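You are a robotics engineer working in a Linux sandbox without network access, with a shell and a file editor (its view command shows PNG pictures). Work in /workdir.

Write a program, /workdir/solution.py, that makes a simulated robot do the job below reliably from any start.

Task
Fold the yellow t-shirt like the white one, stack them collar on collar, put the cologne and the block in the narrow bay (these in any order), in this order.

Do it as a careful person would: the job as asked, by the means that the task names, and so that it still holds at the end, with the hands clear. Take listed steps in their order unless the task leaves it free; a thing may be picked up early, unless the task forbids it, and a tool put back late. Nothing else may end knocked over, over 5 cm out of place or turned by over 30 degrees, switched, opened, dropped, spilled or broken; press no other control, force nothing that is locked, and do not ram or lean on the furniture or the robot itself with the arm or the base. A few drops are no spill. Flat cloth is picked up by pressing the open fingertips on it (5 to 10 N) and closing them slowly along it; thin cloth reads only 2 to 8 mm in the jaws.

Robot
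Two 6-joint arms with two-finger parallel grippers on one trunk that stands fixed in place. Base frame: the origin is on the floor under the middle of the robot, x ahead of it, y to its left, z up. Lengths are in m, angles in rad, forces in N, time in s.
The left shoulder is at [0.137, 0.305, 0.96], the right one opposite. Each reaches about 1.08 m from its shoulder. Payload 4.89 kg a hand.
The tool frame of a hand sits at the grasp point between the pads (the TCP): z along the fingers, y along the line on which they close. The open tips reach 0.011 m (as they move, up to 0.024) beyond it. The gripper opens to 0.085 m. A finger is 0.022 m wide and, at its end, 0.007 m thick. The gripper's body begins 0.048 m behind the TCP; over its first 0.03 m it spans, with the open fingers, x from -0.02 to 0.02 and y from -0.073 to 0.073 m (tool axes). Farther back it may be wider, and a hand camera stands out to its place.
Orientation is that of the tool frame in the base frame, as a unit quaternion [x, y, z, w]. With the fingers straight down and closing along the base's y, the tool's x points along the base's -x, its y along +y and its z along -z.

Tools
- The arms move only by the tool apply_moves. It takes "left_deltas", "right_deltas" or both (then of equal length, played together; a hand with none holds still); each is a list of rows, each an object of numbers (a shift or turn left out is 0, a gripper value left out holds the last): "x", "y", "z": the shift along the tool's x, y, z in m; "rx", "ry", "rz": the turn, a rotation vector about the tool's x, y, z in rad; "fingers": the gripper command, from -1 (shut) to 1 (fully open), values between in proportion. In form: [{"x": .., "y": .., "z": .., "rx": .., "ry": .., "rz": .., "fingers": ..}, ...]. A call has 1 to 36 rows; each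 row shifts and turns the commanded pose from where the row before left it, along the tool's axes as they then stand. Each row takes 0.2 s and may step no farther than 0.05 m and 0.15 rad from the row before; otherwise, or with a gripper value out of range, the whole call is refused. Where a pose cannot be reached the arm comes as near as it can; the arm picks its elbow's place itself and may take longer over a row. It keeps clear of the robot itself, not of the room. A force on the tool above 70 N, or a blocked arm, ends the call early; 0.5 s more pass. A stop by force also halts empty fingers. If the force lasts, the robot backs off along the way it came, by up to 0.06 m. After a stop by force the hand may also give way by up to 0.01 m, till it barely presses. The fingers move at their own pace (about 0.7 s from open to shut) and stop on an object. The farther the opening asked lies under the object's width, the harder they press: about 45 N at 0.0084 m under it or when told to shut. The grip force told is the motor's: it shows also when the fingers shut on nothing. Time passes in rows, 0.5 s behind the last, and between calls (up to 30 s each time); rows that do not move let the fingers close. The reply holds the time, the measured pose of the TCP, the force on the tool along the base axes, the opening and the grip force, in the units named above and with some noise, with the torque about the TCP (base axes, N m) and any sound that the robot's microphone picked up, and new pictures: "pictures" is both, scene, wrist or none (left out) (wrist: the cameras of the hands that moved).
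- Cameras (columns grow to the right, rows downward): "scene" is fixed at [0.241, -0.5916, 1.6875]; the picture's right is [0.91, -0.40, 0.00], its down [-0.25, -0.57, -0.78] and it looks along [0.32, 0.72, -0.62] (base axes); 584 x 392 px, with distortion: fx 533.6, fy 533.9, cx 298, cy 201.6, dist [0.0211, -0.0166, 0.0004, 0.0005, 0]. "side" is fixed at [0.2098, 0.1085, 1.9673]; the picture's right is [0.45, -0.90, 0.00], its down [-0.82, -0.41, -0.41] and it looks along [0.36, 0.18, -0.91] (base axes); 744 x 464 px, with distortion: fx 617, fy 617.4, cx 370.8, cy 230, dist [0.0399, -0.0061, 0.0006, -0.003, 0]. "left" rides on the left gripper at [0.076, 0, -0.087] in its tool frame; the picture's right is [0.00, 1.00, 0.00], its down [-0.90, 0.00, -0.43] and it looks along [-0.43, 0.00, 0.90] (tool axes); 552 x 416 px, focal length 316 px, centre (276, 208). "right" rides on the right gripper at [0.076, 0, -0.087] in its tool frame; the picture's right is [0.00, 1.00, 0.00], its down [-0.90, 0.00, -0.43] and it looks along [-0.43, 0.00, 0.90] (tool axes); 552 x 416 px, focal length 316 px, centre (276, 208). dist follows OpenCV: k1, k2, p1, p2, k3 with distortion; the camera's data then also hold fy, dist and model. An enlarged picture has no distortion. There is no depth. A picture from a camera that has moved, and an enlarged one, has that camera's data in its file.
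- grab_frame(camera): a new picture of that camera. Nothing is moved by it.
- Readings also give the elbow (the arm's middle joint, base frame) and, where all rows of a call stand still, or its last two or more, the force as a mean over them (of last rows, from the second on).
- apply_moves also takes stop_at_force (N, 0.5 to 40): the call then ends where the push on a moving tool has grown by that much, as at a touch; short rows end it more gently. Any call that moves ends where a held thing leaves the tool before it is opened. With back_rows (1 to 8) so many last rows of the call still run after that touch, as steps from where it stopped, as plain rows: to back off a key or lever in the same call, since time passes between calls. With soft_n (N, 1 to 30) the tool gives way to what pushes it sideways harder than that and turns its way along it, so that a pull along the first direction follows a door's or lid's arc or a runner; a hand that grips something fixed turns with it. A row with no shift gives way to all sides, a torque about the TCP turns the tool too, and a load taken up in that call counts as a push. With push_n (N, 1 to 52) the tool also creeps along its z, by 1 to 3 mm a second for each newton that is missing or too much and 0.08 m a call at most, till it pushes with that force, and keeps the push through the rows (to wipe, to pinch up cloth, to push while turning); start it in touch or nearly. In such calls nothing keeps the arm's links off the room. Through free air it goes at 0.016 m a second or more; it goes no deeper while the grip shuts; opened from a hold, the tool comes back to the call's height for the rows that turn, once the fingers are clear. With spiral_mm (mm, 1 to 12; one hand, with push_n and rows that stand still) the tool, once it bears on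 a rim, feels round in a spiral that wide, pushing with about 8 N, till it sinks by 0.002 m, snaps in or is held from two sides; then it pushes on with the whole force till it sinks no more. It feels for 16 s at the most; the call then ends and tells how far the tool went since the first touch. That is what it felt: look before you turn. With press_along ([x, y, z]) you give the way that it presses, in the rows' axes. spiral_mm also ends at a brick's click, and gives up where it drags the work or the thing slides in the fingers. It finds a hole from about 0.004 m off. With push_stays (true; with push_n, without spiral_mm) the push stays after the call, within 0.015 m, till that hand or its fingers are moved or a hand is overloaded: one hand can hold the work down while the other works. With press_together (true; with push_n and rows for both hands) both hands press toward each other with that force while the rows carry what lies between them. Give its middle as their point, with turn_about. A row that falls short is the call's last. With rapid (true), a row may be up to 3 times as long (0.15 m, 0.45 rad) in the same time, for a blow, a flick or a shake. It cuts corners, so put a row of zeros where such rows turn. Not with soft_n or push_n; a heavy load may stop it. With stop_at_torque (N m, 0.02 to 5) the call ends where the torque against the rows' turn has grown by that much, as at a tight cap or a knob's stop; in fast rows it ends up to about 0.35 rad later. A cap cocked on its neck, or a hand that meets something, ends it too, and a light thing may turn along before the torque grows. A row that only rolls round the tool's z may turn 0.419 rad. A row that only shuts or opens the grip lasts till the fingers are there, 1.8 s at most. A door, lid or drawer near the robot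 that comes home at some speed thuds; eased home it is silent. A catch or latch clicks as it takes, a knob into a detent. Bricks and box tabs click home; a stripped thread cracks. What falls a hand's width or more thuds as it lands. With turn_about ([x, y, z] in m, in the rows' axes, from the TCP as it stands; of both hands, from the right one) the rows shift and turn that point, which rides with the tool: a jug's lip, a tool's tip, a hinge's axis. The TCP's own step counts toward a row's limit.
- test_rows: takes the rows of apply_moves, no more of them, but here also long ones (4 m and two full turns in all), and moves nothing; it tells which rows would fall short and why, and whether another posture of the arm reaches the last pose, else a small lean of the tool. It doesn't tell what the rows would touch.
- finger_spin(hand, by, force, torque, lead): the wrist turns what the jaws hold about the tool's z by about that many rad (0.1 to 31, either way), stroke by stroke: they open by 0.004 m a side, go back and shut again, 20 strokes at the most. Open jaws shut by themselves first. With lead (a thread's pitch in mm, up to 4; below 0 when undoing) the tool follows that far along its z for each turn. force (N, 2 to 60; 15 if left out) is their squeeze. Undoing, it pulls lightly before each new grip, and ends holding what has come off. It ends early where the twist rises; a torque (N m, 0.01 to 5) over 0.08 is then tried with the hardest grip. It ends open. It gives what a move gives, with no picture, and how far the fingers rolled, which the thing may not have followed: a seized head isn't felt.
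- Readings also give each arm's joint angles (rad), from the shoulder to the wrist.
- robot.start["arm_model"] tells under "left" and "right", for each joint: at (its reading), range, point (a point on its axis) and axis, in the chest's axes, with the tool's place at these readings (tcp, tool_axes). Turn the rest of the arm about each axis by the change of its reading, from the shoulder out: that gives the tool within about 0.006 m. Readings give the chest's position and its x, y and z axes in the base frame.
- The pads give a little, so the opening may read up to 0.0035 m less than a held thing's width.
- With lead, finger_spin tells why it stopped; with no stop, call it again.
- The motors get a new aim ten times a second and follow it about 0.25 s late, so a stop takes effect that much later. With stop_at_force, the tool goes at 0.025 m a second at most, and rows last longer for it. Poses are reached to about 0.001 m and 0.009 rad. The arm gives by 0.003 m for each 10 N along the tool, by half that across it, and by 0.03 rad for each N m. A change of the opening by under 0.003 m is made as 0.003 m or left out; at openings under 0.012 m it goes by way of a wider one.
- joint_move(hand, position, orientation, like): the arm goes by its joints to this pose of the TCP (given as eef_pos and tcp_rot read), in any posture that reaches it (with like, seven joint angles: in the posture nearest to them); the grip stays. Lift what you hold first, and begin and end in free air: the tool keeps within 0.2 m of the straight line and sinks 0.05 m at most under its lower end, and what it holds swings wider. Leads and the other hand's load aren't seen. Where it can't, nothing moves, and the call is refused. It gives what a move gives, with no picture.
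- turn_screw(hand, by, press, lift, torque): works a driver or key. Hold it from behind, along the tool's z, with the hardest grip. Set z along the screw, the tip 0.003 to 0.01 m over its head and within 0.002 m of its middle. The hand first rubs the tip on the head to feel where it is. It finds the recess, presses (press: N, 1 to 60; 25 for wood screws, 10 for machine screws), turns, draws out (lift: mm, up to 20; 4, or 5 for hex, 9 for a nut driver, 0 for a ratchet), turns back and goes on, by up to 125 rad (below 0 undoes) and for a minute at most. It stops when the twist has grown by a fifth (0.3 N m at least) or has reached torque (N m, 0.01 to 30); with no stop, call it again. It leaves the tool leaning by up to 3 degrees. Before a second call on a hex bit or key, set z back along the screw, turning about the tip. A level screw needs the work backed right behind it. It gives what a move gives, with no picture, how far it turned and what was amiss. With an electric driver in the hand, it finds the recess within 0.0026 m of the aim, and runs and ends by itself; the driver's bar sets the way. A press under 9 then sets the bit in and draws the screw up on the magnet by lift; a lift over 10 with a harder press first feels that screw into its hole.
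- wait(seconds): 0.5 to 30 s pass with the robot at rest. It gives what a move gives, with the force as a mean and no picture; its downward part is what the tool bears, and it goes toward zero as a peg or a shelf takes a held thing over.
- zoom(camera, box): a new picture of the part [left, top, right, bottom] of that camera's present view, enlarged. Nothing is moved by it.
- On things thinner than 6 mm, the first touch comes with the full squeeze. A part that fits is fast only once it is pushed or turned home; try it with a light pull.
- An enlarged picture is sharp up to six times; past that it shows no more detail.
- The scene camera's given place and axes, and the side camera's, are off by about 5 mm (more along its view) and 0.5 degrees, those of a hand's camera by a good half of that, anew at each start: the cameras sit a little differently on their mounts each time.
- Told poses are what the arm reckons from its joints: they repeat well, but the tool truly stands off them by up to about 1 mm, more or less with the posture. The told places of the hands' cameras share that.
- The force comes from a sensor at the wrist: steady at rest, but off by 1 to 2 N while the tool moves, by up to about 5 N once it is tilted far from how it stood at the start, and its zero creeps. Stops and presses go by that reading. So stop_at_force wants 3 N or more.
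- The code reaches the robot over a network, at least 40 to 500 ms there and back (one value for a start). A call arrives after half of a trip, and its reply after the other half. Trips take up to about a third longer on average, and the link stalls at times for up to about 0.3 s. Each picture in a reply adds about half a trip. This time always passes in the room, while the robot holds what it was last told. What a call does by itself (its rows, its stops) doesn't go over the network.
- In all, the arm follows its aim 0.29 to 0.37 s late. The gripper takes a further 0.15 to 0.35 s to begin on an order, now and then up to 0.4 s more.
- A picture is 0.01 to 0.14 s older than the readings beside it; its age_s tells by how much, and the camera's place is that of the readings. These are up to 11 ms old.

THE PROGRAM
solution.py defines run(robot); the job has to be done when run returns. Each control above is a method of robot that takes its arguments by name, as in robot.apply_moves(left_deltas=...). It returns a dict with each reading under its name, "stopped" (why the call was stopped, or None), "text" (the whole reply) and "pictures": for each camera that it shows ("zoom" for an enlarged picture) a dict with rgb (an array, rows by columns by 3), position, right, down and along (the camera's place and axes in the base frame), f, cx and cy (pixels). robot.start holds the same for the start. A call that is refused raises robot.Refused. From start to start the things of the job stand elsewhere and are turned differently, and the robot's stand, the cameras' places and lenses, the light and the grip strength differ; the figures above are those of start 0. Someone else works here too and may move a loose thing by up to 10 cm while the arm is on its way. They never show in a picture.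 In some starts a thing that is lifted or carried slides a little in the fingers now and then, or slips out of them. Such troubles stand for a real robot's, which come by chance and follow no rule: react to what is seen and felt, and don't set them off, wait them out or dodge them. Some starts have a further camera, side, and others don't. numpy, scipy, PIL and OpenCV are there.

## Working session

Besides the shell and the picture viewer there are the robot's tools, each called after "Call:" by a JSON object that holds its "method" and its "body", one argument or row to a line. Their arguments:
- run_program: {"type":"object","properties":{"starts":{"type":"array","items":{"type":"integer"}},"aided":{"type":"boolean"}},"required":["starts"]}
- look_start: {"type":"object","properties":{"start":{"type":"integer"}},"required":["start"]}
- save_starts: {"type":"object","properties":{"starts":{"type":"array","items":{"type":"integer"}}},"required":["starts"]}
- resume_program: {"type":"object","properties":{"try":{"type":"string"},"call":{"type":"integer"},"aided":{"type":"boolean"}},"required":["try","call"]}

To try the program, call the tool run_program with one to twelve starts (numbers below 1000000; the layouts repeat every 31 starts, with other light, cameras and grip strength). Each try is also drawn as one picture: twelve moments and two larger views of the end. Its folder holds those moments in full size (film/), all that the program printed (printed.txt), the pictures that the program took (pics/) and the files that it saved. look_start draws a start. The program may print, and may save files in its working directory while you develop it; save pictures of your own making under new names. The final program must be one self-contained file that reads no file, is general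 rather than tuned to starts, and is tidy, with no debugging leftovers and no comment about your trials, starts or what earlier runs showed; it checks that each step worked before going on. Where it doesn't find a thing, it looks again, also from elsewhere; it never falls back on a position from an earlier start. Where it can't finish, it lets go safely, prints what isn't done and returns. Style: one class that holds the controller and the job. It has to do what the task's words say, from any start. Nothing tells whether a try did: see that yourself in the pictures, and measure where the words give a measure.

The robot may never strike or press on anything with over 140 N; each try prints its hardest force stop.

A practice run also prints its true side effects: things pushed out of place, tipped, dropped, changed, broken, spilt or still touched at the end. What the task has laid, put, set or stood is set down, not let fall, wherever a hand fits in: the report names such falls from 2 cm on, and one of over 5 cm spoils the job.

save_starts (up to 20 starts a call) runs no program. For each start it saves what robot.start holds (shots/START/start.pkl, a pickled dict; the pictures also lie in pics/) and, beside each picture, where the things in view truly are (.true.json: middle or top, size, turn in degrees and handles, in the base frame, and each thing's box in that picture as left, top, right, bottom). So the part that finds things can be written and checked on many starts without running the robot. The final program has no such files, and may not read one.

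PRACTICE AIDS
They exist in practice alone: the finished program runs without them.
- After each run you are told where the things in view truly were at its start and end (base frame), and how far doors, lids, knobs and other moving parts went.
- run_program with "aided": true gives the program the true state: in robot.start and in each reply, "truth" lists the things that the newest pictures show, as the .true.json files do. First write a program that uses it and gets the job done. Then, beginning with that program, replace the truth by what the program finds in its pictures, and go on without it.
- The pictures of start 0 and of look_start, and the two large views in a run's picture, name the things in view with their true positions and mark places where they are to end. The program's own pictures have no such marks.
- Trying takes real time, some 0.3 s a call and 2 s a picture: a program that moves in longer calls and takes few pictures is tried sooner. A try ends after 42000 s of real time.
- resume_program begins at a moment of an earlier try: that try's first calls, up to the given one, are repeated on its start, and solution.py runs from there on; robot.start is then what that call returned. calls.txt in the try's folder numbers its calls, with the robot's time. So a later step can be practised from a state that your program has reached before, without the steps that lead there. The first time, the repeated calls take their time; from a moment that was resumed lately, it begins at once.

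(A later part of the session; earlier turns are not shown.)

```bash
cd /workdir; ls; wc -l src/*.py dev/*.py | tail -50; cat src/a_core.py
```

```text
__pycache__
dev
pics
runs
shots
solution.py
src
start0
view
   343 src/a_core.py
   312 src/b_see.py
   236 src/c_things.py
   369 src/d_cloth.py
    49 src/e_open.py
    49 src/f_fold.py
    57 dev/base.py
    47 dev/devjob.py
    15 dev/e1.py
     3 dev/e10.py
    13 dev/e2.py
    15 dev/e3.py
     2 dev/e4.py
     5 dev/e5.py
    15 dev/e6.py
    17 dev/e7.py
    10 dev/e8.py
    18 dev/e9.py
    17 dev/geo.py
    42 dev/kin.py
    28 dev/lib.py
    12 dev/rows.py
    18 dev/sheet.py
    15 dev/show.py
    10 dev/strip.py
     6 dev/t_c.py
    13 dev/t_col.py
    20 dev/t_cz.py
    13 dev/t_frz.py
    11 dev/t_gap.py
    17 dev/t_geo.py
     7 dev/t_kin.py
    15 dev/t_pat.py
    12 dev/t_plan.py
    12 dev/t_plan2.py
    28 dev/t_room.py
    19 dev/t_st.py
    13 dev/t_table.py
    10 dev/t_tp.py
    50 dev/tail.py
     8 dev/truth.py
  1971 total
"""Fold the yellow t-shirt, stack it on the white one and put cologne and block into the narrow bay."""
import cv2
import numpy as np
from scipy import ndimage, optimize, spatial
from scipy.spatial.transform import Rotation

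HANDS = ('left', 'right')
UP = np.array([0.0, 0.0, 1.0])
TIP = 0.024                      # the shut fingertips reach this far beyond the TCP
OPEN = 0.085
MOST_LEAN = 1.4
CAMERA = np.array([0.076, 0.0, -0.087])
FINGERS_DOWN = np.diag([-1.0, 1.0, -1.0])
TRAY_HEIGHT, PILE_HEIGHT, TRAY_FLOOR = 0.034, 0.022, 0.004
BLOCK_SIDE = 0.04
BOTTLE_RADIUS, CAP_RADIUS, BOTTLE_HEIGHT = 0.018, 0.0108, 0.09
MAP_STEP = 0.001
STITCH = 0.035                   # how much darker a row of stitches is than the cloth beside it

# Half of the flat shirt's outline (along from the hem, across from the middle), and the edges between its points.
PATTERN = np.array([(0.0, 0.0), (0.0, 0.149), (0.253, 0.152), (0.244, 0.187), (0.331, 0.243), (0.403, 0.135),
                    (0.44, 0.054), (0.427, 0.03), (0.423, 0.0)])
CREASE = 0.087                   # the sides are folded in along lines this far from the middle
EDGES = ('hem', 'side', 'armpit', 'cuff', 'sleeve', 'shoulder', 'collar', 'collar')

# Ways to hang the shirt between the hands: the likely and the longest span, the length that hangs down, and half
# of the outline that it covers once it is laid down, from the middle between the hands; each hand should then
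# still reach the places 'next', given on its own side.
CORNER_HOLD = dict(span=0.37, longest=0.5, hang=0.31, half=[(0.02, 0.22), (-0.2, 0.2), (-0.3, 0.08)], next=[(-0.28, -0.05)])
SHOULDER_HOLD = dict(span=0.28, longest=0.4, hang=0.385, half=(PATTERN[1:7] - [0.38, 0])[::-1], next=[])
CREASE_HOLD = dict(span=0.39, longest=0.45, hang=0.33, half=[(0.01, 0.225), (-0.24, 0.215), (-0.33, 0.12)], next=[(-0.24, 0.18)])
HEM_HOLD = dict(span=0.25, longest=0.31, hang=0.425, half=[0.015, 0] - PATTERN[1:7] * [1, -1], next=[])


class Failed(Exception):
    """A step could not be done."""


def unit(v):
    v = np.asarray(v, float)
    return v / np.maximum(np.linalg.norm(v, axis=-1, keepdims=True), 1e-9)


def heading(angle):
    return np.stack([np.cos(angle), np.sin(angle)], -1)


def angle_of(v):
    return np.arctan2(v[..., 1], v[..., 0])


def left_of(v):
    return np.stack([-v[..., 1], v[..., 0]], -1)


def wrap(angle):
    return (angle + np.pi) % (2 * np.pi) - np.pi


def length(v):
    return np.linalg.norm(v, axis=-1)


def at_height(xy, z):
    xy = np.asarray(xy, float)
    return np.concatenate([xy, np.broadcast_to(z, xy.shape[:-1])[..., None]], -1)


def disc(radius):
    return cv2.getStructuringElement(cv2.MORPH_ELLIPSE, (2 * int(radius) + 1,) * 2)


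def morph(mask, operation, radius):
    return cv2.morphologyEx(mask.astype(np.uint8), operation, disc(radius)) > 0


def largest(mask):
    count, labels, stats, _ = cv2.connectedComponentsWithStats(mask.astype(np.uint8))
    return labels == 1 + np.argmax(stats[1:, cv2.CC_STAT_AREA]) if count > 1 else mask & False


class Job:
    """Controller and job.

    A hand pose is the vector [x, y, z, yaw, lean x, lean y, opening]: the place of the fingertips, the way
    that the hand camera faces, the lean of the fingers away from straight down, and the opening of the jaws.
    """

    def __init__(self, robot):
        self.robot = robot
        self.state = robot.start
        self.arms = {hand: self.measure_arm(hand) for hand in HANDS}
        self.opening = {hand: self.state[hand + '_grip_width'] for hand in HANDS}
        self.z = 0.75
        self.table = self.tray = self.pile = self.bay = None
        self.things, self.gains = {}, {}
        self.shirt_at = self.shirt_outline = None
        self.shirt_top = 0.08

    def note(self, text):
        print('%6.1f s: %s' % (self.state['clock'], text), flush=True)

    # ---------------------------------------------------------------- kinematics

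    def measure_arm(self, hand):
        """Link lengths and joint ranges from the robot's own arm model."""
        model, joints = self.state['arm_model'][hand], [0, 1, 3, 4, 5, 6]
        point = np.array(model['point'])[joints] + self.state['chest position']
        axis = np.array(model['axis'])[joints]
        tcp = np.array(model['tcp']) + self.state['chest position']
        return dict(base=point[0], side=-np.sign(axis[0][2]), limits=np.array(model['range'])[joints],
                    upper=length(np.cross(point[2] - point[1], axis[1])),
                    fore=length(np.cross(point[3] - point[2], axis[1])),
                    offset=(point[4] - point[0]) @ axis[1], wrist=abs((point[5] - point[4]) @ axis[4]),
                    tool=abs((tcp - point[4]) @ axis[5]))

    @staticmethod
    def frame(pose):
        """TCP position and rotation matrix of one pose or of an array of poses."""
        flat = np.reshape(pose, (-1, 7))
        swing = Rotation.from_rotvec(at_height(-left_of(flat[:, 4:6]), 0.0))
        turn = (swing * Rotation.from_rotvec(flat[:, 3:4] * UP)).as_matrix() @ FINGERS_DOWN
        turn = turn.reshape(np.shape(pose)[:-1] + (3, 3))
        return pose[..., :3] - TIP * turn[..., 2], turn

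    def bearing(self, hand, point):
        return angle_of(np.asarray(point)[..., :2] - self.arms[hand]['base'][:2])

    def distance(self, hand, point):
        return length(np.asarray(point)[..., :2] - self.arms[hand]['base'][:2])

    def pose(self, hand, point, yaw, tilt=0.0, opening=None):
        """A pose that is tilted about the jaws' line; the yaw is unwound to lie within the wrist's range."""
        bearing = self.bearing(hand, point)
        return np.array([*point, bearing + wrap(yaw - bearing), *(tilt * heading(yaw)),
                         self.opening[hand] if opening is None else opening])

    def now(self, hand):
        """The measured pose of a hand."""
        turn = Rotation.from_quat(self.state[hand + '_tcp_rot'])
        along = turn.apply(UP)
        lean = unit(along[:2]) * np.arccos(np.clip(-along[2], -1, 1))
        facing = (Rotation.from_rotvec(at_height(left_of(lean), 0.0)) * turn).apply([-1.0, 0, 0])
        pose = self.pose(hand, np.array(self.state[hand + '_eef_pos']) + TIP * along, angle_of(facing))
        pose[4:6] = lean
        return pose

    def joints(self, hand, pose):
        """Joint angles, spare reach, and the chain shoulder, elbow, wrists, TCP, camera."""
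        arm = self.arms[hand]
        tcp, turn = self.frame(pose)
        along, across = turn[..., 2], turn[..., 0]
        centre = tcp - arm['tool'] * along
        radius = np.maximum(self.distance(hand, centre), abs(arm['offset']) + 1e-6)
        azimuth = self.bearing(hand, centre) - np.arcsin(arm['offset'] / radius)
        out, normal = at_height(heading(azimuth), 0.0), at_height(left_of(heading(azimuth)), 0.0)
        hinge = unit(np.cross(along, normal))
        wrist = centre - arm['wrist'] * hinge
        far, high = ((wrist - arm['base']) * out).sum(-1), wrist[..., 2] - arm['base'][2]
        span = np.hypot(far, high)
        upper, fore = arm['upper'], arm['fore']
        bend = np.arccos(np.clip((span ** 2 - upper ** 2 - fore ** 2) / (2 * upper * fore), -1, 1))
        lift = np.arctan2(far, high) - np.arctan2(fore * np.sin(bend), upper + fore * np.cos(bend))
        pitch = lift + bend - np.arctan2((hinge * out).sum(-1), hinge[..., 2]) + np.pi / 2
        roll = np.arctan2((np.cross(hinge, across) * along).sum(-1), -(hinge * across).sum(-1))
        angles = np.stack([-arm['side'] * azimuth, lift, bend, (pitch + 1.3) % (2 * np.pi) - 1.3,
                           np.arccos(np.clip(-arm['side'] * (along * normal).sum(-1), -1, 1)),
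                           arm['side'] * roll], -1)
        shoulder = arm['base'] + arm['offset'] * normal
        elbow = arm['base'] + upper * (out * np.sin(lift)[..., None] + UP * np.cos(lift)[..., None])
        chain = [shoulder, elbow + arm['offset'] * normal, elbow, wrist - arm['offset'] * normal, wrist, centre,
                 tcp - 0.05 * along, tcp + turn @ CAMERA]
        return angles, upper + fore - span, np.stack(chain, -2)

    def feasible(self, hand, pose, spare=0.008):
        """Whether the arm reaches these poses and keeps off the table and the wall behind it."""
        angles, left, chain = self.joints(hand, pose)
        limits = self.arms[hand]['limits']
        good = (left >= spare) & (np.sin(angles[..., 4]) > 0.45)
        good &= ((angles > limits[:, 0] + 0.12) & (angles < limits[:, 1] - 0.12)).all(-1)
        good &= (chain[..., 3:6, 2].min(-1) > self.z + 0.125) & (chain[..., 7, 2] > self.z + 0.042)
        if self.table:
            good &= self.on_table(chain[..., :2])[..., 1].max(-1) < self.table['size'][1] - 0.075
        return good

    def leaned(self, hand, poses, spare=0.008):
        """How far each pose must lean away from the shoulder to be reached (nan where nothing helps)."""
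        amounts = np.arange(0.0, MOST_LEAN, 0.05)
        trials = np.repeat(poses[..., None, :], len(amounts), -2)
        trials[..., 4:6] += heading(self.bearing(hand, poses))[..., None, :] * amounts[:, None]
        good = self.feasible(hand, trials, spare) & (length(trials[..., 4:6]) < MOST_LEAN)
        return np.where(good.any(-1), amounts[good.argmax(-1)], np.nan)

    def within_reach(self, hand, pose):
        """The pose with as much outward lean as it needs."""
        pose = np.array(pose, float)
        pose[4:6] += heading(self.bearing(hand, pose)) * np.nan_to_num(self.leaned(hand, pose), nan=0.6)
        return pose

    def body(self, hand, pose):
        """Points along the links of an arm."""
        chain = self.joints(hand, pose)[2]
        steps = np.linspace(0, 1, 8)[:, None]
        return np.concatenate([chain[..., None, i, :] * (1 - steps) + chain[..., None, i + 1, :] * steps
                               for i in range(chain.shape[-2] - 1)], -2)

    def arm_gap(self, poses):
        """Room between the two arms, less what the robot keeps free round its links, for each pair of poses."""
        one, other = (self.body(hand, poses[hand]) for hand in HANDS)
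        radii = np.repeat([0.135, 0.06, 0.065, 0.05, 0.05, 0.045, 0.035], 8)
        return (length(one[..., None, :] - other[..., None, :, :]) - radii - radii[:, None]).min((-1, -2))

    def keep_apart(self, dense):
        """Lean the hands outward where the arms would come too close: that draws a wrist back and lifts an elbow."""
        need = {hand: np.zeros(len(dense[hand])) for hand in HANDS}

        def with_lean(hand, amounts):
            return dense[hand] + np.pad(heading(self.bearing(hand, dense[hand])) * amounts[:, None], ((0, 0), (4, 1)))

        for _ in range(16):
            now = {hand: with_lean(hand, need[hand]) for hand in HANDS}
            gap = self.arm_gap(now)
            if gap[1:].min(initial=1) >= 0.005:
                break
            gains = []
            for hand in HANDS:
                trial = with_lean(hand, need[hand] + 0.1)
                allowed = self.feasible(hand, trial, 0.0) & (length(trial[:, 4:6]) < MOST_LEAN) & (gap < 0.005)
                gains.append((self.arm_gap({**now, hand: trial}) - gap) * allowed)
            for i, hand in enumerate(HANDS):
                need[hand] += 0.1 * ((np.argmax(gains, 0) == i) & (gains[i] > 0.001))
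        for hand in HANDS:
            spare = np.maximum(MOST_LEAN - length(dense[hand][:, 4:6]), 0)
            dense[hand] = with_lean(hand, np.minimum(self.ramped(need[hand]), spare))

    # ---------------------------------------------------------------- motion

    def read(self, reply):
        if 'left_eef_pos' in reply:
            self.state = reply
        return reply

    def move(self, paths, speed=0.24, rest=0, **options):
        """Play lists of poses (equally many for each hand) and return why the motion was stopped, if it was."""
        ends = {hand: [self.now(hand)] + [np.asarray(p, float) for p in path] for hand, path in paths.items()}
        dense = {hand: [ends[hand][0]] for hand in paths}
        for leg in range(len(next(iter(paths.values())))):
            count = 1
            for hand in paths:
                a, b = ends[hand][leg:leg + 2]
                count = max(count, length(self.frame(b)[0] - self.frame(a)[0]) / (0.2 * speed),
                            np.hypot(b[3] - a[3], length(b[4:6] - a[4:6])) / 0.135, abs(b[6] - a[6]) / 0.03)
            for hand in paths:
                dense[hand] += list(np.linspace(*ends[hand][leg:leg + 2], int(np.ceil(count - 0.02)) + 1)[1:])
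        dense = {hand: self.keep_in_reach(hand, np.array(poses)) for hand, poses in dense.items()}
        if len(dense) == 2:
            self.keep_apart(dense)
        rows = self.rows(dense)
        for hand in paths:
            rows[hand] += [{}] * rest
        for first in range(0, len(next(iter(rows.values()))), 36):
            batch = {hand + '_deltas': rows[hand][first:first + 36] for hand in paths}
            reply = self.read(self.robot.apply_moves(**batch, **options))
            for hand in paths:
                told = [row['fingers'] for row in batch[hand + '_deltas'] if 'fingers' in row]
                if told:
                    self.opening[hand] = (told[-1] + 1) / 2 * OPEN
            if reply['stopped']:
                return reply['stopped']
        if any(length(self.now(hand)[:3] - dense[hand][-1, :3]) > 0.03 for hand in paths):
            return 'a hand fell short'
        return None

    def keep_in_reach(self, hand, poses):
        """Add outward lean, smoothly, wherever a path would leave the arm's reach."""
        need = self.ramped(np.nan_to_num(self.leaned(hand, poses, 0.003)))
        need = np.minimum(need, np.maximum(MOST_LEAN - length(poses[:, 4:6]), 0))
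        poses[:, 4:6] += heading(self.bearing(hand, poses)) * need[:, None]
        return poses

    @staticmethod
    def ramped(need):
        """The least values along a path that cover the needs, change gently and begin at zero."""
        index = np.arange(len(need))
        return np.maximum((need * (index > 0) - 0.06 * abs(index[:, None] - index)).max(1), 0) * (index > 0)

    def rows(self, dense):
        """Rows for apply_moves; a step that is too long for one row is split."""
        frames = {hand: self.frame(poses) for hand, poses in dense.items()}
        rows = {hand: [] for hand in dense}
        for i in range(len(next(iter(dense.values()))) - 1):
            steps = {hand: (tcp[i + 1] - tcp[i], Rotation.from_matrix(turn[i].T @ turn[i + 1]).as_rotvec())
                     for hand, (tcp, turn) in frames.items()}
            parts = max(1, *(int(np.ceil(max(length(s) / 0.0498, length(t) / 0.149))) for s, t in steps.values()))
            for hand, (shift, turn) in steps.items():
                for part in range(parts):
                    axes = frames[hand][1][i] @ Rotation.from_rotvec(turn * part / parts).as_matrix()
                    values = np.concatenate([axes.T @ shift, turn]) / parts
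                    row = dict(zip(('x', 'y', 'z', 'rx', 'ry', 'rz'), map(float, values)))
                    if abs(dense[hand][i + 1, 6] - dense[hand][i, 6]) > 1e-5:
                        row['fingers'] = float(np.clip(2 * dense[hand][i + 1, 6] / OPEN - 1, -1, 1))
                    rows[hand].append(row)
        return rows

    @staticmethod
    def shifted(pose, by=(0, 0, 0), z=None, opening=None):
        pose = np.array(pose, float)
        pose[:len(by)] += by
        if z is not None:
            pose[2] = z
        if opening is not None:
            pose[6] = opening
        return pose

    def route(self, hand, goal, clearance=0.15):
        """Three poses that take a hand up, across and down to its goal."""
        start = self.now(hand)
        level = self.z + clearance
        return [self.within_reach(hand, self.shifted(start, z=level)) if start[2] < level - 0.01 else start,
                self.within_reach(hand, self.shifted(goal, z=level)) if goal[2] < level - 0.01 else goal, goal]

    def home(self, hand):
        base = self.arms[hand]['base']
        return self.pose(hand, [base[0] + 0.36, base[1], self.z + 0.3], 0.0, opening=OPEN)

    def travel(self, goals, clearance=0.15):
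        """Take hands to their goals through free air; an idle hand that is in the way goes home meanwhile."""
        paths = {hand: self.route(hand, goal, clearance) for hand, goal in goals.items()}
        for idle in set(HANDS) - set(goals):
            busy, = goals
            stations = [self.now(busy), *paths[busy]]
            between = np.concatenate([np.linspace(a, b, 4) for a, b in zip(stations, stations[1:])])
            if self.arm_gap({busy: between, idle: self.now(idle)}).min() < 0.05:
                self.move({idle: self.route(idle, self.home(idle), 0.2)})
        return self.move(paths)

    def touch_down(self, hands, depth, force=5.0):
        """Lower hands by at most depth; true if they met something."""
        return bool(self.move({hand: [self.shifted(self.now(hand), [0, 0, -depth])] for hand in hands},
                              speed=0.05, stop_at_force=force))

    def width(self, hand):
        return self.state[hand + '_grip_width']
```

```bash
cd /workdir; cat src/d_cloth.py
```

```text
    # ---------------------------------------------------------------- seeing the shirt

    def see_shirt(self):
        """A map of the yellow shirt from above, pieced together from as many views as it takes."""
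        hand = self.nearer_hand(self.shirt_at)
        self.travel({h: self.view_pose(h, self.shirt_at, 0.52) if h == hand else self.home(h) for h in HANDS}, 0.1)
        picture = self.snap(hand)
        if self.blob(picture, 'yellow') is None:
            self.shirt_at = self.unproject(*self.search('yellow', [self.snap('scene')]), self.z + 0.01)
            picture = self.look(self.shirt_at, 0.52)
            hand = self.nearer_hand(self.shirt_at)
        grid = self.grid(self.shirt_at, 0.9, MAP_STEP)
        rgb, valid = self.rectify(picture, grid, self.z + 0.004)
        for _ in range(4):
            mask = self.shirt_mask(rgb, valid)
            if not mask.any():
                raise Failed('the yellow t-shirt is out of sight')
            self.sharpen(hand, picture, grid, rgb, mask)
            cut = morph(mask, cv2.MORPH_DILATE, 4) & ~valid
            if cut.sum() < 40:
                break
            picture = self.look(grid[largest(cut)].mean(0), 0.52, hand)
            more, seen = self.rectify(picture, grid, self.z + 0.004)
            rgb[seen & ~valid] = more[seen & ~valid]
            valid |= seen
        view = self.describe(grid, rgb, self.shirt_mask(rgb, valid))
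        self.shirt_at, self.shirt_outline = grid[view['mask']].mean(0), view['outline'][::4]
        return view

    def describe(self, grid, rgb, mask):
        """The map with the shirt's outline (anticlockwise, a point every 2 mm) and its stitched edges."""
        rim = max(cv2.findContours(mask.astype(np.uint8), cv2.RETR_EXTERNAL, cv2.CHAIN_APPROX_NONE)[0], key=len)
        rim = ndimage.gaussian_filter1d(self.place_of(grid, rim[:, 0]), 2, axis=0, mode='wrap')
        if (left_of(rim) * np.roll(rim, -1, 0)).sum() < 0:
            rim = rim[::-1]
        run = np.concatenate([[0], np.cumsum(length(np.diff(rim, axis=0)))])
        outline = np.stack([np.interp(np.arange(0, run[-1], 0.002), run, rim[:, k]) for k in (0, 1)], -1)
        inward = left_of(unit(np.roll(outline, -5, 0) - np.roll(outline, 5, 0)))
        light = np.log(np.maximum(rgb[..., :2].sum(-1), 0) + 8)
        depths = np.arange(0.002, 0.0215, 0.001)
        places = (outline[:, None, None] + depths[:, None, None] * inward[:, None, None]
                  + np.linspace(-0.006, 0.006, 7)[:, None] * left_of(inward)[:, None, None])
        profile = self.sample(grid, light, places).mean(-1)
        groove = np.minimum(profile[:, :-6], profile[:, 6:]) - profile[:, 3:-3]
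        groove = ndimage.maximum_filter1d(groove, 3, axis=1)
        stitch = ndimage.median_filter(groove, (11, 1), mode='wrap').max(1)
        return dict(grid=grid, rgb=rgb, mask=mask, outline=outline, inward=inward, stitch=stitch,
                    area=mask.sum() * MAP_STEP ** 2)

    def sample(self, grid, image, places):
        cells = self.cell_of(grid, places)
        return ndimage.map_coordinates(image, [cells[..., 1], cells[..., 0]], order=1, mode='nearest')

    @staticmethod
    def stitched_edges(view, shortest=0.025):
        """Index ranges of the outline along which a row of stitches runs: cuffs and hem."""
        on = ndimage.minimum_filter1d(ndimage.maximum_filter1d(view['stitch'] > STITCH, 7, mode='wrap'), 7, mode='wrap')
        order = np.roll(np.arange(len(on)), -on.argmin())
        labels, count = ndimage.label(on[order])
        runs = [order[labels == label] for label in range(1, count + 1)]
        return [run for run in runs if len(run) * 0.002 >= shortest]

    def shirt_mask(self, rgb, valid):
        yellow = morph(self.coloured(rgb, 'yellow') & valid, cv2.MORPH_OPEN, 2)
        yellow |= self.coloured(rgb, 'orange') & valid & morph(yellow, cv2.MORPH_CLOSE, 25)
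        return ndimage.binary_fill_holes(largest(morph(yellow, cv2.MORPH_CLOSE, 1)))

    def sharpen(self, hand, picture, grid, rgb, mask):
        """Redraw the shirt's part of the map from an enlarged picture."""
        pixels = self.project(picture, at_height(grid[mask][::20], self.z))
        size = np.array(picture['rgb'].shape[1::-1])
        box = np.concatenate([np.clip(pixels.min(0) - 12, 0, size - 40), np.clip(pixels.max(0) + 12, 40, size)])
        zoomed = self.prepare(self.robot.zoom(camera=hand, box=[int(v) for v in box])['pictures']['zoom'], hand)
        more, seen = self.rectify(zoomed, grid, self.z + 0.004)
        rgb[seen] = more[seen]

    @staticmethod
    def corners(view):
        """The outline's convex corners, each with the way into the cloth and the stitching that leads up to it."""
        outline, count = view['outline'], len(view['outline'])
        back, ahead = (unit(np.roll(outline, shift, 0) - outline) for shift in (12, -12))
        turn = wrap(angle_of(ahead) - angle_of(-back))
        found = []
        for i in np.flatnonzero((turn == ndimage.maximum_filter1d(turn, 21, mode='wrap')) & (turn > 0.65)):
            sides = [np.median(view['stitch'][(i + sign * np.arange(4, 20)) % count]) for sign in (-1, 1)]
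            found.append(dict(index=i, point=outline[i], inward=unit(back[i] + ahead[i]), turn=turn[i],
                              stitch=max(sides), edge=(back[i], ahead[i])[int(sides[1] > sides[0])]))
        return found

    @staticmethod
    def pattern():
        """Points round the flat shirt with their inward normals, the names of their edges and their sides."""
        rows = []
        for side in (1, -1):
            for name, a, b in zip(EDGES, PATTERN * [1, side], PATTERN[1:] * [1, side]):
                count = int(round(length(b - a) / 0.008))
                rows += [(a + (b - a) * (i + 0.5) / count, -side * left_of(unit(b - a)), name, side) for i in range(count)]
        return [np.array(column) for column in zip(*rows)]

    def fit_pattern(self, view):
        """Lay the flat pattern over the part of the shirt that matches it best, and tell which edges lie in place."""
        points, normals, names, sides = self.pattern()
        stitched = np.isin(names, ('hem', 'cuff', 'collar'))
        weights = np.where(stitched, 1.6, 1.0)
        outline, inward, marked = view['outline'], view['inward'], view['stitch'] > STITCH
        low = outline.min(0) - 0.6
        guesses = []
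        for angle in np.radians(np.arange(0, 360, 5)):
            axes = np.array([heading(angle), left_of(heading(angle))])
            i, k = np.nonzero((normals @ axes @ inward[::4].T > 0.975) & (stitched[:, None] == marked[::4]))
            cells = ((outline[::4][k] - (points[i] - [0.25, 0]) @ axes - low) / 0.012).astype(int)
            votes = np.zeros((180, 180))
            np.add.at(votes, tuple(cells.T), weights[i])
            votes = ndimage.uniform_filter(votes, 2)
            peak = np.unravel_index(votes.argmax(), votes.shape)
            guesses.append((votes[peak], angle, low + np.array(peak) * 0.012 - 0.25 * axes[0]))
        tree = spatial.cKDTree(np.hstack([outline, 0.02 * inward]))
        inner = view['grid'][::10, ::10][view['mask'][::10, ::10]]
        hull = np.concatenate([PATTERN, PATTERN[::-1] * [1, -1]]).astype(np.float32)
        fits = []
        for _, angle, origin in sorted(guesses, key=lambda guess: -guess[0])[:14]:
            for reach in (0.025, 0.02, 0.016, 0.014, 0.014, 0.014):
                axes = np.array([heading(angle), left_of(heading(angle))])
                placed, facing = origin + points @ axes, normals @ axes
                miss, nearest = tree.query(np.hstack([placed, 0.02 * facing]))
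                agree = np.where(marked[nearest] == stitched, 1.0, 0.35)
                pull = weights * agree * np.maximum(1 - (miss / reach) ** 2, 0)
                slopes = np.column_stack([facing, (left_of(placed - placed.mean(0)) * facing).sum(1)])
                gaps = ((outline[nearest] - placed) * facing).sum(1)
                step = np.linalg.solve((slopes.T * pull) @ slopes + np.diag([0.3, 0.3, 0.005]), slopes.T @ (pull * gaps))
                origin, angle = origin + step[:2] + step[2] * left_of(origin - placed.mean(0)), angle + step[2]
            stray = sum(cv2.pointPolygonTest(hull, tuple(map(float, p)), True) < -0.015 for p in (inner - origin) @ axes.T)
            in_place = {(name, side): np.mean(((miss < 0.018) & (marked[nearest] | ~stitched))[(names == name) & (sides == side)])
                        for name in set(EDGES) for side in (1, -1)}
            fits.append(dict(score=(pull.sum() - 0.12 * stray) / weights.sum(), origin=origin, axes=axes, in_place=in_place))
        return max(fits, key=lambda fit: fit['score'])

    # ---------------------------------------------------------------- handling cloth

    def pinch_pose(self, hand, place, across=None, opening=0.036, strictness=1.0, lean=(0.0, 0.0), beside=None):
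        """(cost, pose) for pinching cloth, if possible with the jaws closing along 'across' and with this lean."""
        yaws = (0.0 if across is None else angle_of(across)) + np.radians(np.arange(0, 360, 7.5))
        poses = self.upright_poses(hand, place, self.z + 0.002, yaws, np.arange(-0.6, 0.76, 0.05), opening).reshape(-1, 7)
        room = self.clearance(poses)
        cost = 0.6 * length(poses[:, 4:6] - lean) + 0.1 * abs(poses[:, 3] - self.bearing(hand, place))
        cost += 30 * np.maximum(0.015 - room, 0)
        if across is not None:
            cost += strictness * 2 * np.arcsin(np.minimum(abs(heading(poses[:, 3]) @ unit(across)), 1)) ** 2
        good = self.feasible(hand, poses, 0.005) & (room >= 0.003)
        if beside and good.any():
            cost[good] += 40 * np.maximum(0.01 - self.arm_gap({**beside, hand: poses[good]}), 0)
        cost[~good] = np.inf
        return cost.min(), poses[cost.argmin()]

    def contact(self, pose, opening):
        """The pose with this opening, raised or lowered so that its lowest fingertip is at the pose's height."""
        facing = heading(pose[3])
        rise = 0.011 * abs(pose[4:6] @ facing) + (opening / 2 + 0.004) * abs(pose[4:6] @ left_of(facing))
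        return self.shifted(pose, [0, 0, 0.9 * rise - 1.6 * opening ** 2], opening=opening)

    def pinch(self, poses, thickness=0.008):
        """Press the open fingertips on the cloth and close them along it; true if all hands hold cloth."""
        self.travel({hand: self.contact(self.shifted(pose, z=self.z + thickness + 0.002), pose[6])
                     for hand, pose in poses.items()}, 0.1)
        for hand in poses:
            self.touch_down([hand], thickness + 0.01)
        paths = {}
        for hand, pose in poses.items():
            down = self.now(hand)
            paths[hand] = [self.shifted(down, [0, 0, 1.6 * (1 - part ** 2) * pose[6] ** 2 - 0.0015], opening=pose[6] * part)
                           for part in (0.65, 0.3, 0.0)]
        self.move(paths, rest=2)
        return all(self.holds_cloth(hand) for hand in poses)

    def holds_cloth(self, hand):
        return self.width(hand) > 0.0008

    def release(self, hands, opening=0.04):
        """Open the jaws where they stand, which spreads the pinched pleat again, and lift the hands."""
        paths = {}
        for hand in hands:
            pose = self.now(hand)
            pose[2] -= self.contact(pose, 0.0)[2] - pose[2]
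            paths[hand] = [self.contact(pose, opening * part) for part in (0.5, 1.0)]
            paths[hand] += [paths[hand][-1]] + [self.shifted(paths[hand][-1], [0, 0, rise]) for rise in (0.015, 0.09)]
        self.move(paths)

    def trailing(self, hand, pose, way, most=0.6):
        """The pose with the fingers pointing back against a way of travel, as far as the arm allows."""
        pose = self.shifted(pose)
        pose[4:6] = 0.0
        poses = pose + np.pad(-way * np.linspace(most, 0, 7)[:, None], ((0, 0), (4, 1)))
        leans = self.leaned(hand, poses)
        return self.contact(self.within_reach(hand, poses[np.argmin(np.nan_to_num(leans, nan=9) + np.linspace(0, most, 7))]), 0.0)

    def slip_off(self, hands, way, wipe=0.035):
        """Let go of a fold and stroke on over it, so that the pinched pleat lies down in the direction of travel."""
        paths = {}
        for hand in hands:
            pose = self.shifted(self.now(hand), opening=0.026)
            pose[2] += max(self.contact(pose, 0.026)[2] - self.contact(pose, 0.0)[2], 0)
            paths[hand] = [pose] * 3 + [self.shifted(pose, [*(wipe * way), rise]) for rise in (0.0, 0.02, 0.08)]
        self.move(paths, speed=0.15)

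    def set_down(self, hands):
        """Lower whatever the hands hold onto the table near the shirt's place and let go."""
        poses = {hand: self.now(hand) for hand in hands}
        middle = np.mean([pose[:2] for pose in poses.values()], 0)
        for hand, pose in poses.items():
            pose[4:6] = 0.0
            poses[hand] = self.within_reach(hand, self.shifted(pose, 0.5 * (self.shirt_at - middle), self.z + 0.05))
        if max(self.now(hand)[2] for hand in hands) > self.z + 0.06:
            self.move({hand: [pose] for hand, pose in poses.items()}, speed=0.15)
        self.release(hands)

    def best_pinch(self, place, across, also=(), **options):
        """(hand, pose) of the easier pinch at a place, among the hands that reach the further places as well."""
        plans = []
        for hand in HANDS:
            cost, pose = self.pinch_pose(hand, place, across, **options)
            cost += sum(10 * max(self.distance(hand, other) - 1.0, 0) for other in also) + self.distance(hand, place)
            plans.append((cost, hand, pose))
        cost, hand, pose = min(plans, key=lambda plan: plan[0])
        if not np.isfinite(cost):
            raise Failed('a part of the shirt is out of reach')
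        return hand, pose

    def drag(self, place, goal, thickness=0.016, height=0.025):
        """Pull the cloth at a place across the table to the goal."""
        hand, pose = self.best_pinch(place, left_of(goal - place), [goal], strictness=0.3)
        if self.pinch({hand: pose}, thickness):
            shut = self.shifted(self.now(hand), opening=0.0)
            end = self.within_reach(hand, self.pose(hand, at_height(goal, self.z + 0.004), pose[3], opening=0.0))
            self.move({hand: [self.shifted(shut, z=self.z + height), self.shifted(end, z=self.z + height),
                              self.contact(end, 0.0)]}, speed=0.18)
            self.shirt_at = self.shirt_at + goal - place
        self.release([hand])

    def bring_within_reach(self, view, places):
        """Pull the whole shirt by its leading edge until each hand can reach its place of it."""
        shifts = self.grid((0.0, 0.0), 0.9, 0.015).reshape(-1, 2)
        moved = view['outline'][::8] + shifts[:, None]
        cost = length(shifts) + 4 * np.maximum(-0.02 - self.table_margin(moved).min(1), 0)
        cost += 4 * np.maximum(0.02 - self.outside(self.tray, moved).min(1), 0)
        for thing in self.things.values():
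            cost += 4 * np.maximum(0.06 - length(moved - thing['place']).min(1), 0)
        for hand, place in places.items():
            cost += 5 * np.maximum(self.distance(hand, place + shifts) - 0.99, 0)
        shift = shifts[cost.argmin()]
        offsets, way = view['outline'] - self.shirt_at, unit(shift)
        leading = np.where(self.table_margin(view['outline'] + shift) > 0, offsets @ way - abs(offsets @ left_of(way)), -1)
        place = view['outline'][leading.argmax()] + 0.022 * view['inward'][leading.argmax()]
        self.note('pulling the shirt within reach of both hands')
        self.drag(place, place + shift + 0.015 * way, 0.03)

    def plan_lay(self, hold, side=None, span=None, things=True):
        """Where two hands best lay down a hanging shirt; side tells to which side of their line it comes to lie."""
        span, travel = span or hold['span'], hold['hang']
        half = np.array(hold['half'])
        shape = np.concatenate([half, half[::-1] * [1, -1]])
        rim = [np.linspace(a, b, 4)[:-1] for a, b in zip(shape, np.roll(shape, -1, 0))]
        shape = np.concatenate(rim + [(shape + shape.mean(0)) / 2, [shape.mean(0)]])
        trunk = np.clip(shape, [-1, -0.15], [1, 0.15])
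        ends = self.grid(self.table['corner'] + self.table['size'] / 2 @ self.table['axes'], 1.4, 0.015).reshape(-1, 2)
        ends = ends[(self.table_margin(ends) > 0) & (self.outside(self.tray, ends) > 0.02)
                    & (np.maximum(*(self.distance(hand, ends) for hand in HANDS)) < 1.25)]
        plans = []
        for angle in np.radians(np.arange(0, 360, 5)):
            axes = np.array([heading(angle), left_of(heading(angle))])
            for sign in (side,) if side else (1, -1):
                across = {'left': sign * axes[1], 'right': -sign * axes[1]}
                if (across['left'] @ unit(self.arms['left']['base'] - self.arms['right']['base'])[:2]) < 0.1:
                    continue
                last = {hand: ends + across[hand] * span / 2 for hand in HANDS}
                first = {hand: last[hand] - travel * axes[0] for hand in HANDS}
                slack = np.min([np.minimum(1.05 - self.distance(hand, last[hand]), 1.085 - self.distance(hand, first[hand]))
                                for hand in HANDS], 0)
                keep = np.flatnonzero(slack > -0.12)
                if not len(keep):
                    continue
                cover = ends[keep, None] + shape @ axes
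                limits = [slack[keep], self.table_margin(cover).min(1) + 0.03, self.outside(self.tray, cover).min(1),
                          self.table_margin(ends[keep, None] + trunk @ axes).min(1) - 0.005,
                          1.04 - np.minimum(*(self.distance(hand, cover) for hand in HANDS)).max(1)]
                limits += [self.table['size'][1] - 0.07 - self.on_table(points[hand][keep])[:, 1]
                           for points in (first, last) for hand in HANDS]
                limits += [1.04 - self.distance(hand, ends[keep] + along * axes[0] + aside * across[hand])
                           for hand in HANDS for along, aside in hold['next']]
                if things:
                    limits += [length(cover - thing['place']).min(1) - 0.045 for thing in self.things.values()]
                worst = np.min(limits, 0)
                best = np.argsort(-worst)[:12]
                stations = {}
                for hand in HANDS:
                    places = np.linspace(at_height(first[hand][keep[best]], self.z + travel),
                                         at_height(last[hand][keep[best]], self.z), 4)
                    lean = np.clip(0.3 + 3 * (self.distance(hand, places) - 0.8), 0, 0.7 + 2 * (places[..., 2] - self.z))
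                    bearing = self.bearing(hand, places)[..., None]
                    stations[hand] = np.concatenate([places, bearing, lean[..., None] * heading(bearing[..., 0]), 0 * bearing], -1)
                worst = np.minimum(worst[best], self.arm_gap(stations).min(0))
                i, k = best[worst.argmax()], keep[best[worst.argmax()]]
                plans.append(dict(slack=worst.max(), side=sign, along=axes[0], cover=cover[i],
                                  **{hand: (first[hand][k], last[hand][k]) for hand in HANDS}))
        if not plans:
            raise Failed('there is no room to spread the shirt')
        plan = max(plans, key=lambda plan: plan['slack'])
        for _ in range(10):
            back = {hand: plan[hand][0] - 0.01 * plan['along'] for hand in HANDS}
            if all(0.42 < self.distance(hand, back[hand]) < 1.08 and self.outside(self.tray, back[hand]) > 0.05
                   and self.on_table(back[hand])[1] < self.table['size'][1] - 0.07 for hand in HANDS):
                plan.update({hand: (back[hand], plan[hand][1]) for hand in HANDS})
        return plan

    def spread(self, poses, hold, side=None, thickness=0.008):
        """Lift the shirt with both hands, pull it taut between them and lay it down flat; true if all went well."""
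        span = length(poses['left'][:2] - poses['right'][:2])
        line = angle_of(poses['left'][:2] - poses['right'][:2])
        plan = self.plan_lay(hold, side)
        if not self.pinch(poses, thickness):
            self.release(HANDS)
            return False

        def held(middle, direction, width, height):
            """Both hands' poses for a hold of this width; they turn with the line between them."""
            result = {}
            for hand, sign in zip(HANDS, (1, -1)):
                pose = self.pose(hand, at_height(middle + sign * width / 2 * heading(direction), self.z + height), 0.0, opening=0.0)
                bearing = self.bearing(hand, pose)
                pose[3] = bearing + np.clip(poses[hand][3] + wrap(direction - line) - bearing, -2.7, 2.7)
                pose[4:6] = -sign * min(height, 0.15) * heading(direction)
                result[hand] = self.within_reach(hand, pose)
            return result

        def play(*stages, **options):
            return self.move({hand: [stage[hand] for stage in stages] for hand in HANDS}, **options)

        first, last = (np.array(plan['left']) + plan['right']) / 2
        direction, top = angle_of(plan['left'][0] - plan['right'][0]), hold['hang'] + 0.02
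        start, over = (poses['left'][:2] + poses['right'][:2]) / 2, (first + last) / 2
        span = min(span - 0.015, hold['span'])
        taut = held(over, direction, hold['longest'], top)
        loose = held(over, direction, span, top)
        for hand in HANDS:
            loose[hand][3:6] = taut[hand][3:6]
        play({hand: self.shifted(self.now(hand), [0, 0, 0.03]) for hand in HANDS},
             held(0.6 * start + 0.4 * over, line + 0.25 * wrap(direction - line), span, 0.55 * top), loose)
        play({hand: self.shifted(self.now(hand), taut[hand][:3] - loose[hand][:3]) for hand in HANDS}, stop_at_force=3.5)
        span = length(self.now('left')[:2] - self.now('right')[:2]) - 0.012
        self.note('the shirt hangs %.2f m wide' % span)
        if abs(span - hold['span']) > 0.025:
            plan = self.plan_lay(hold, plan['side'], span)
            first, last = (np.array(plan['left']) + plan['right']) / 2
            direction = angle_of(plan['left'][0] - plan['right'][0])
        stages = [held(first + part * (last - first), direction, span, height)
                  for part, height in ((0, top), (0.22, top - 0.06), (0.66, 0.5 * top), (0.95, 0.045), (1, 0.015), (1, 0.005))]
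        if hold is CREASE_HOLD:
            stages[-2:] = [{hand: self.trailing(hand, self.shifted(stages[-2][hand], z=self.z + 0.013), plan['along']) for hand in HANDS}]
        else:
            stages[-1] = {hand: self.contact(self.shifted(stages[-2][hand], z=self.z + 0.003), 0.0) for hand in HANDS}
        laid = not play(*stages) and all(self.holds_cloth(hand) for hand in HANDS)
        if not laid:
            self.set_down(HANDS)
        elif hold is CREASE_HOLD:
            self.slip_off(HANDS, plan['along'])
        else:
            self.release(HANDS)
        self.shirt_at, self.shirt_top = plan['cover'][-1], 0.04
        return laid
```

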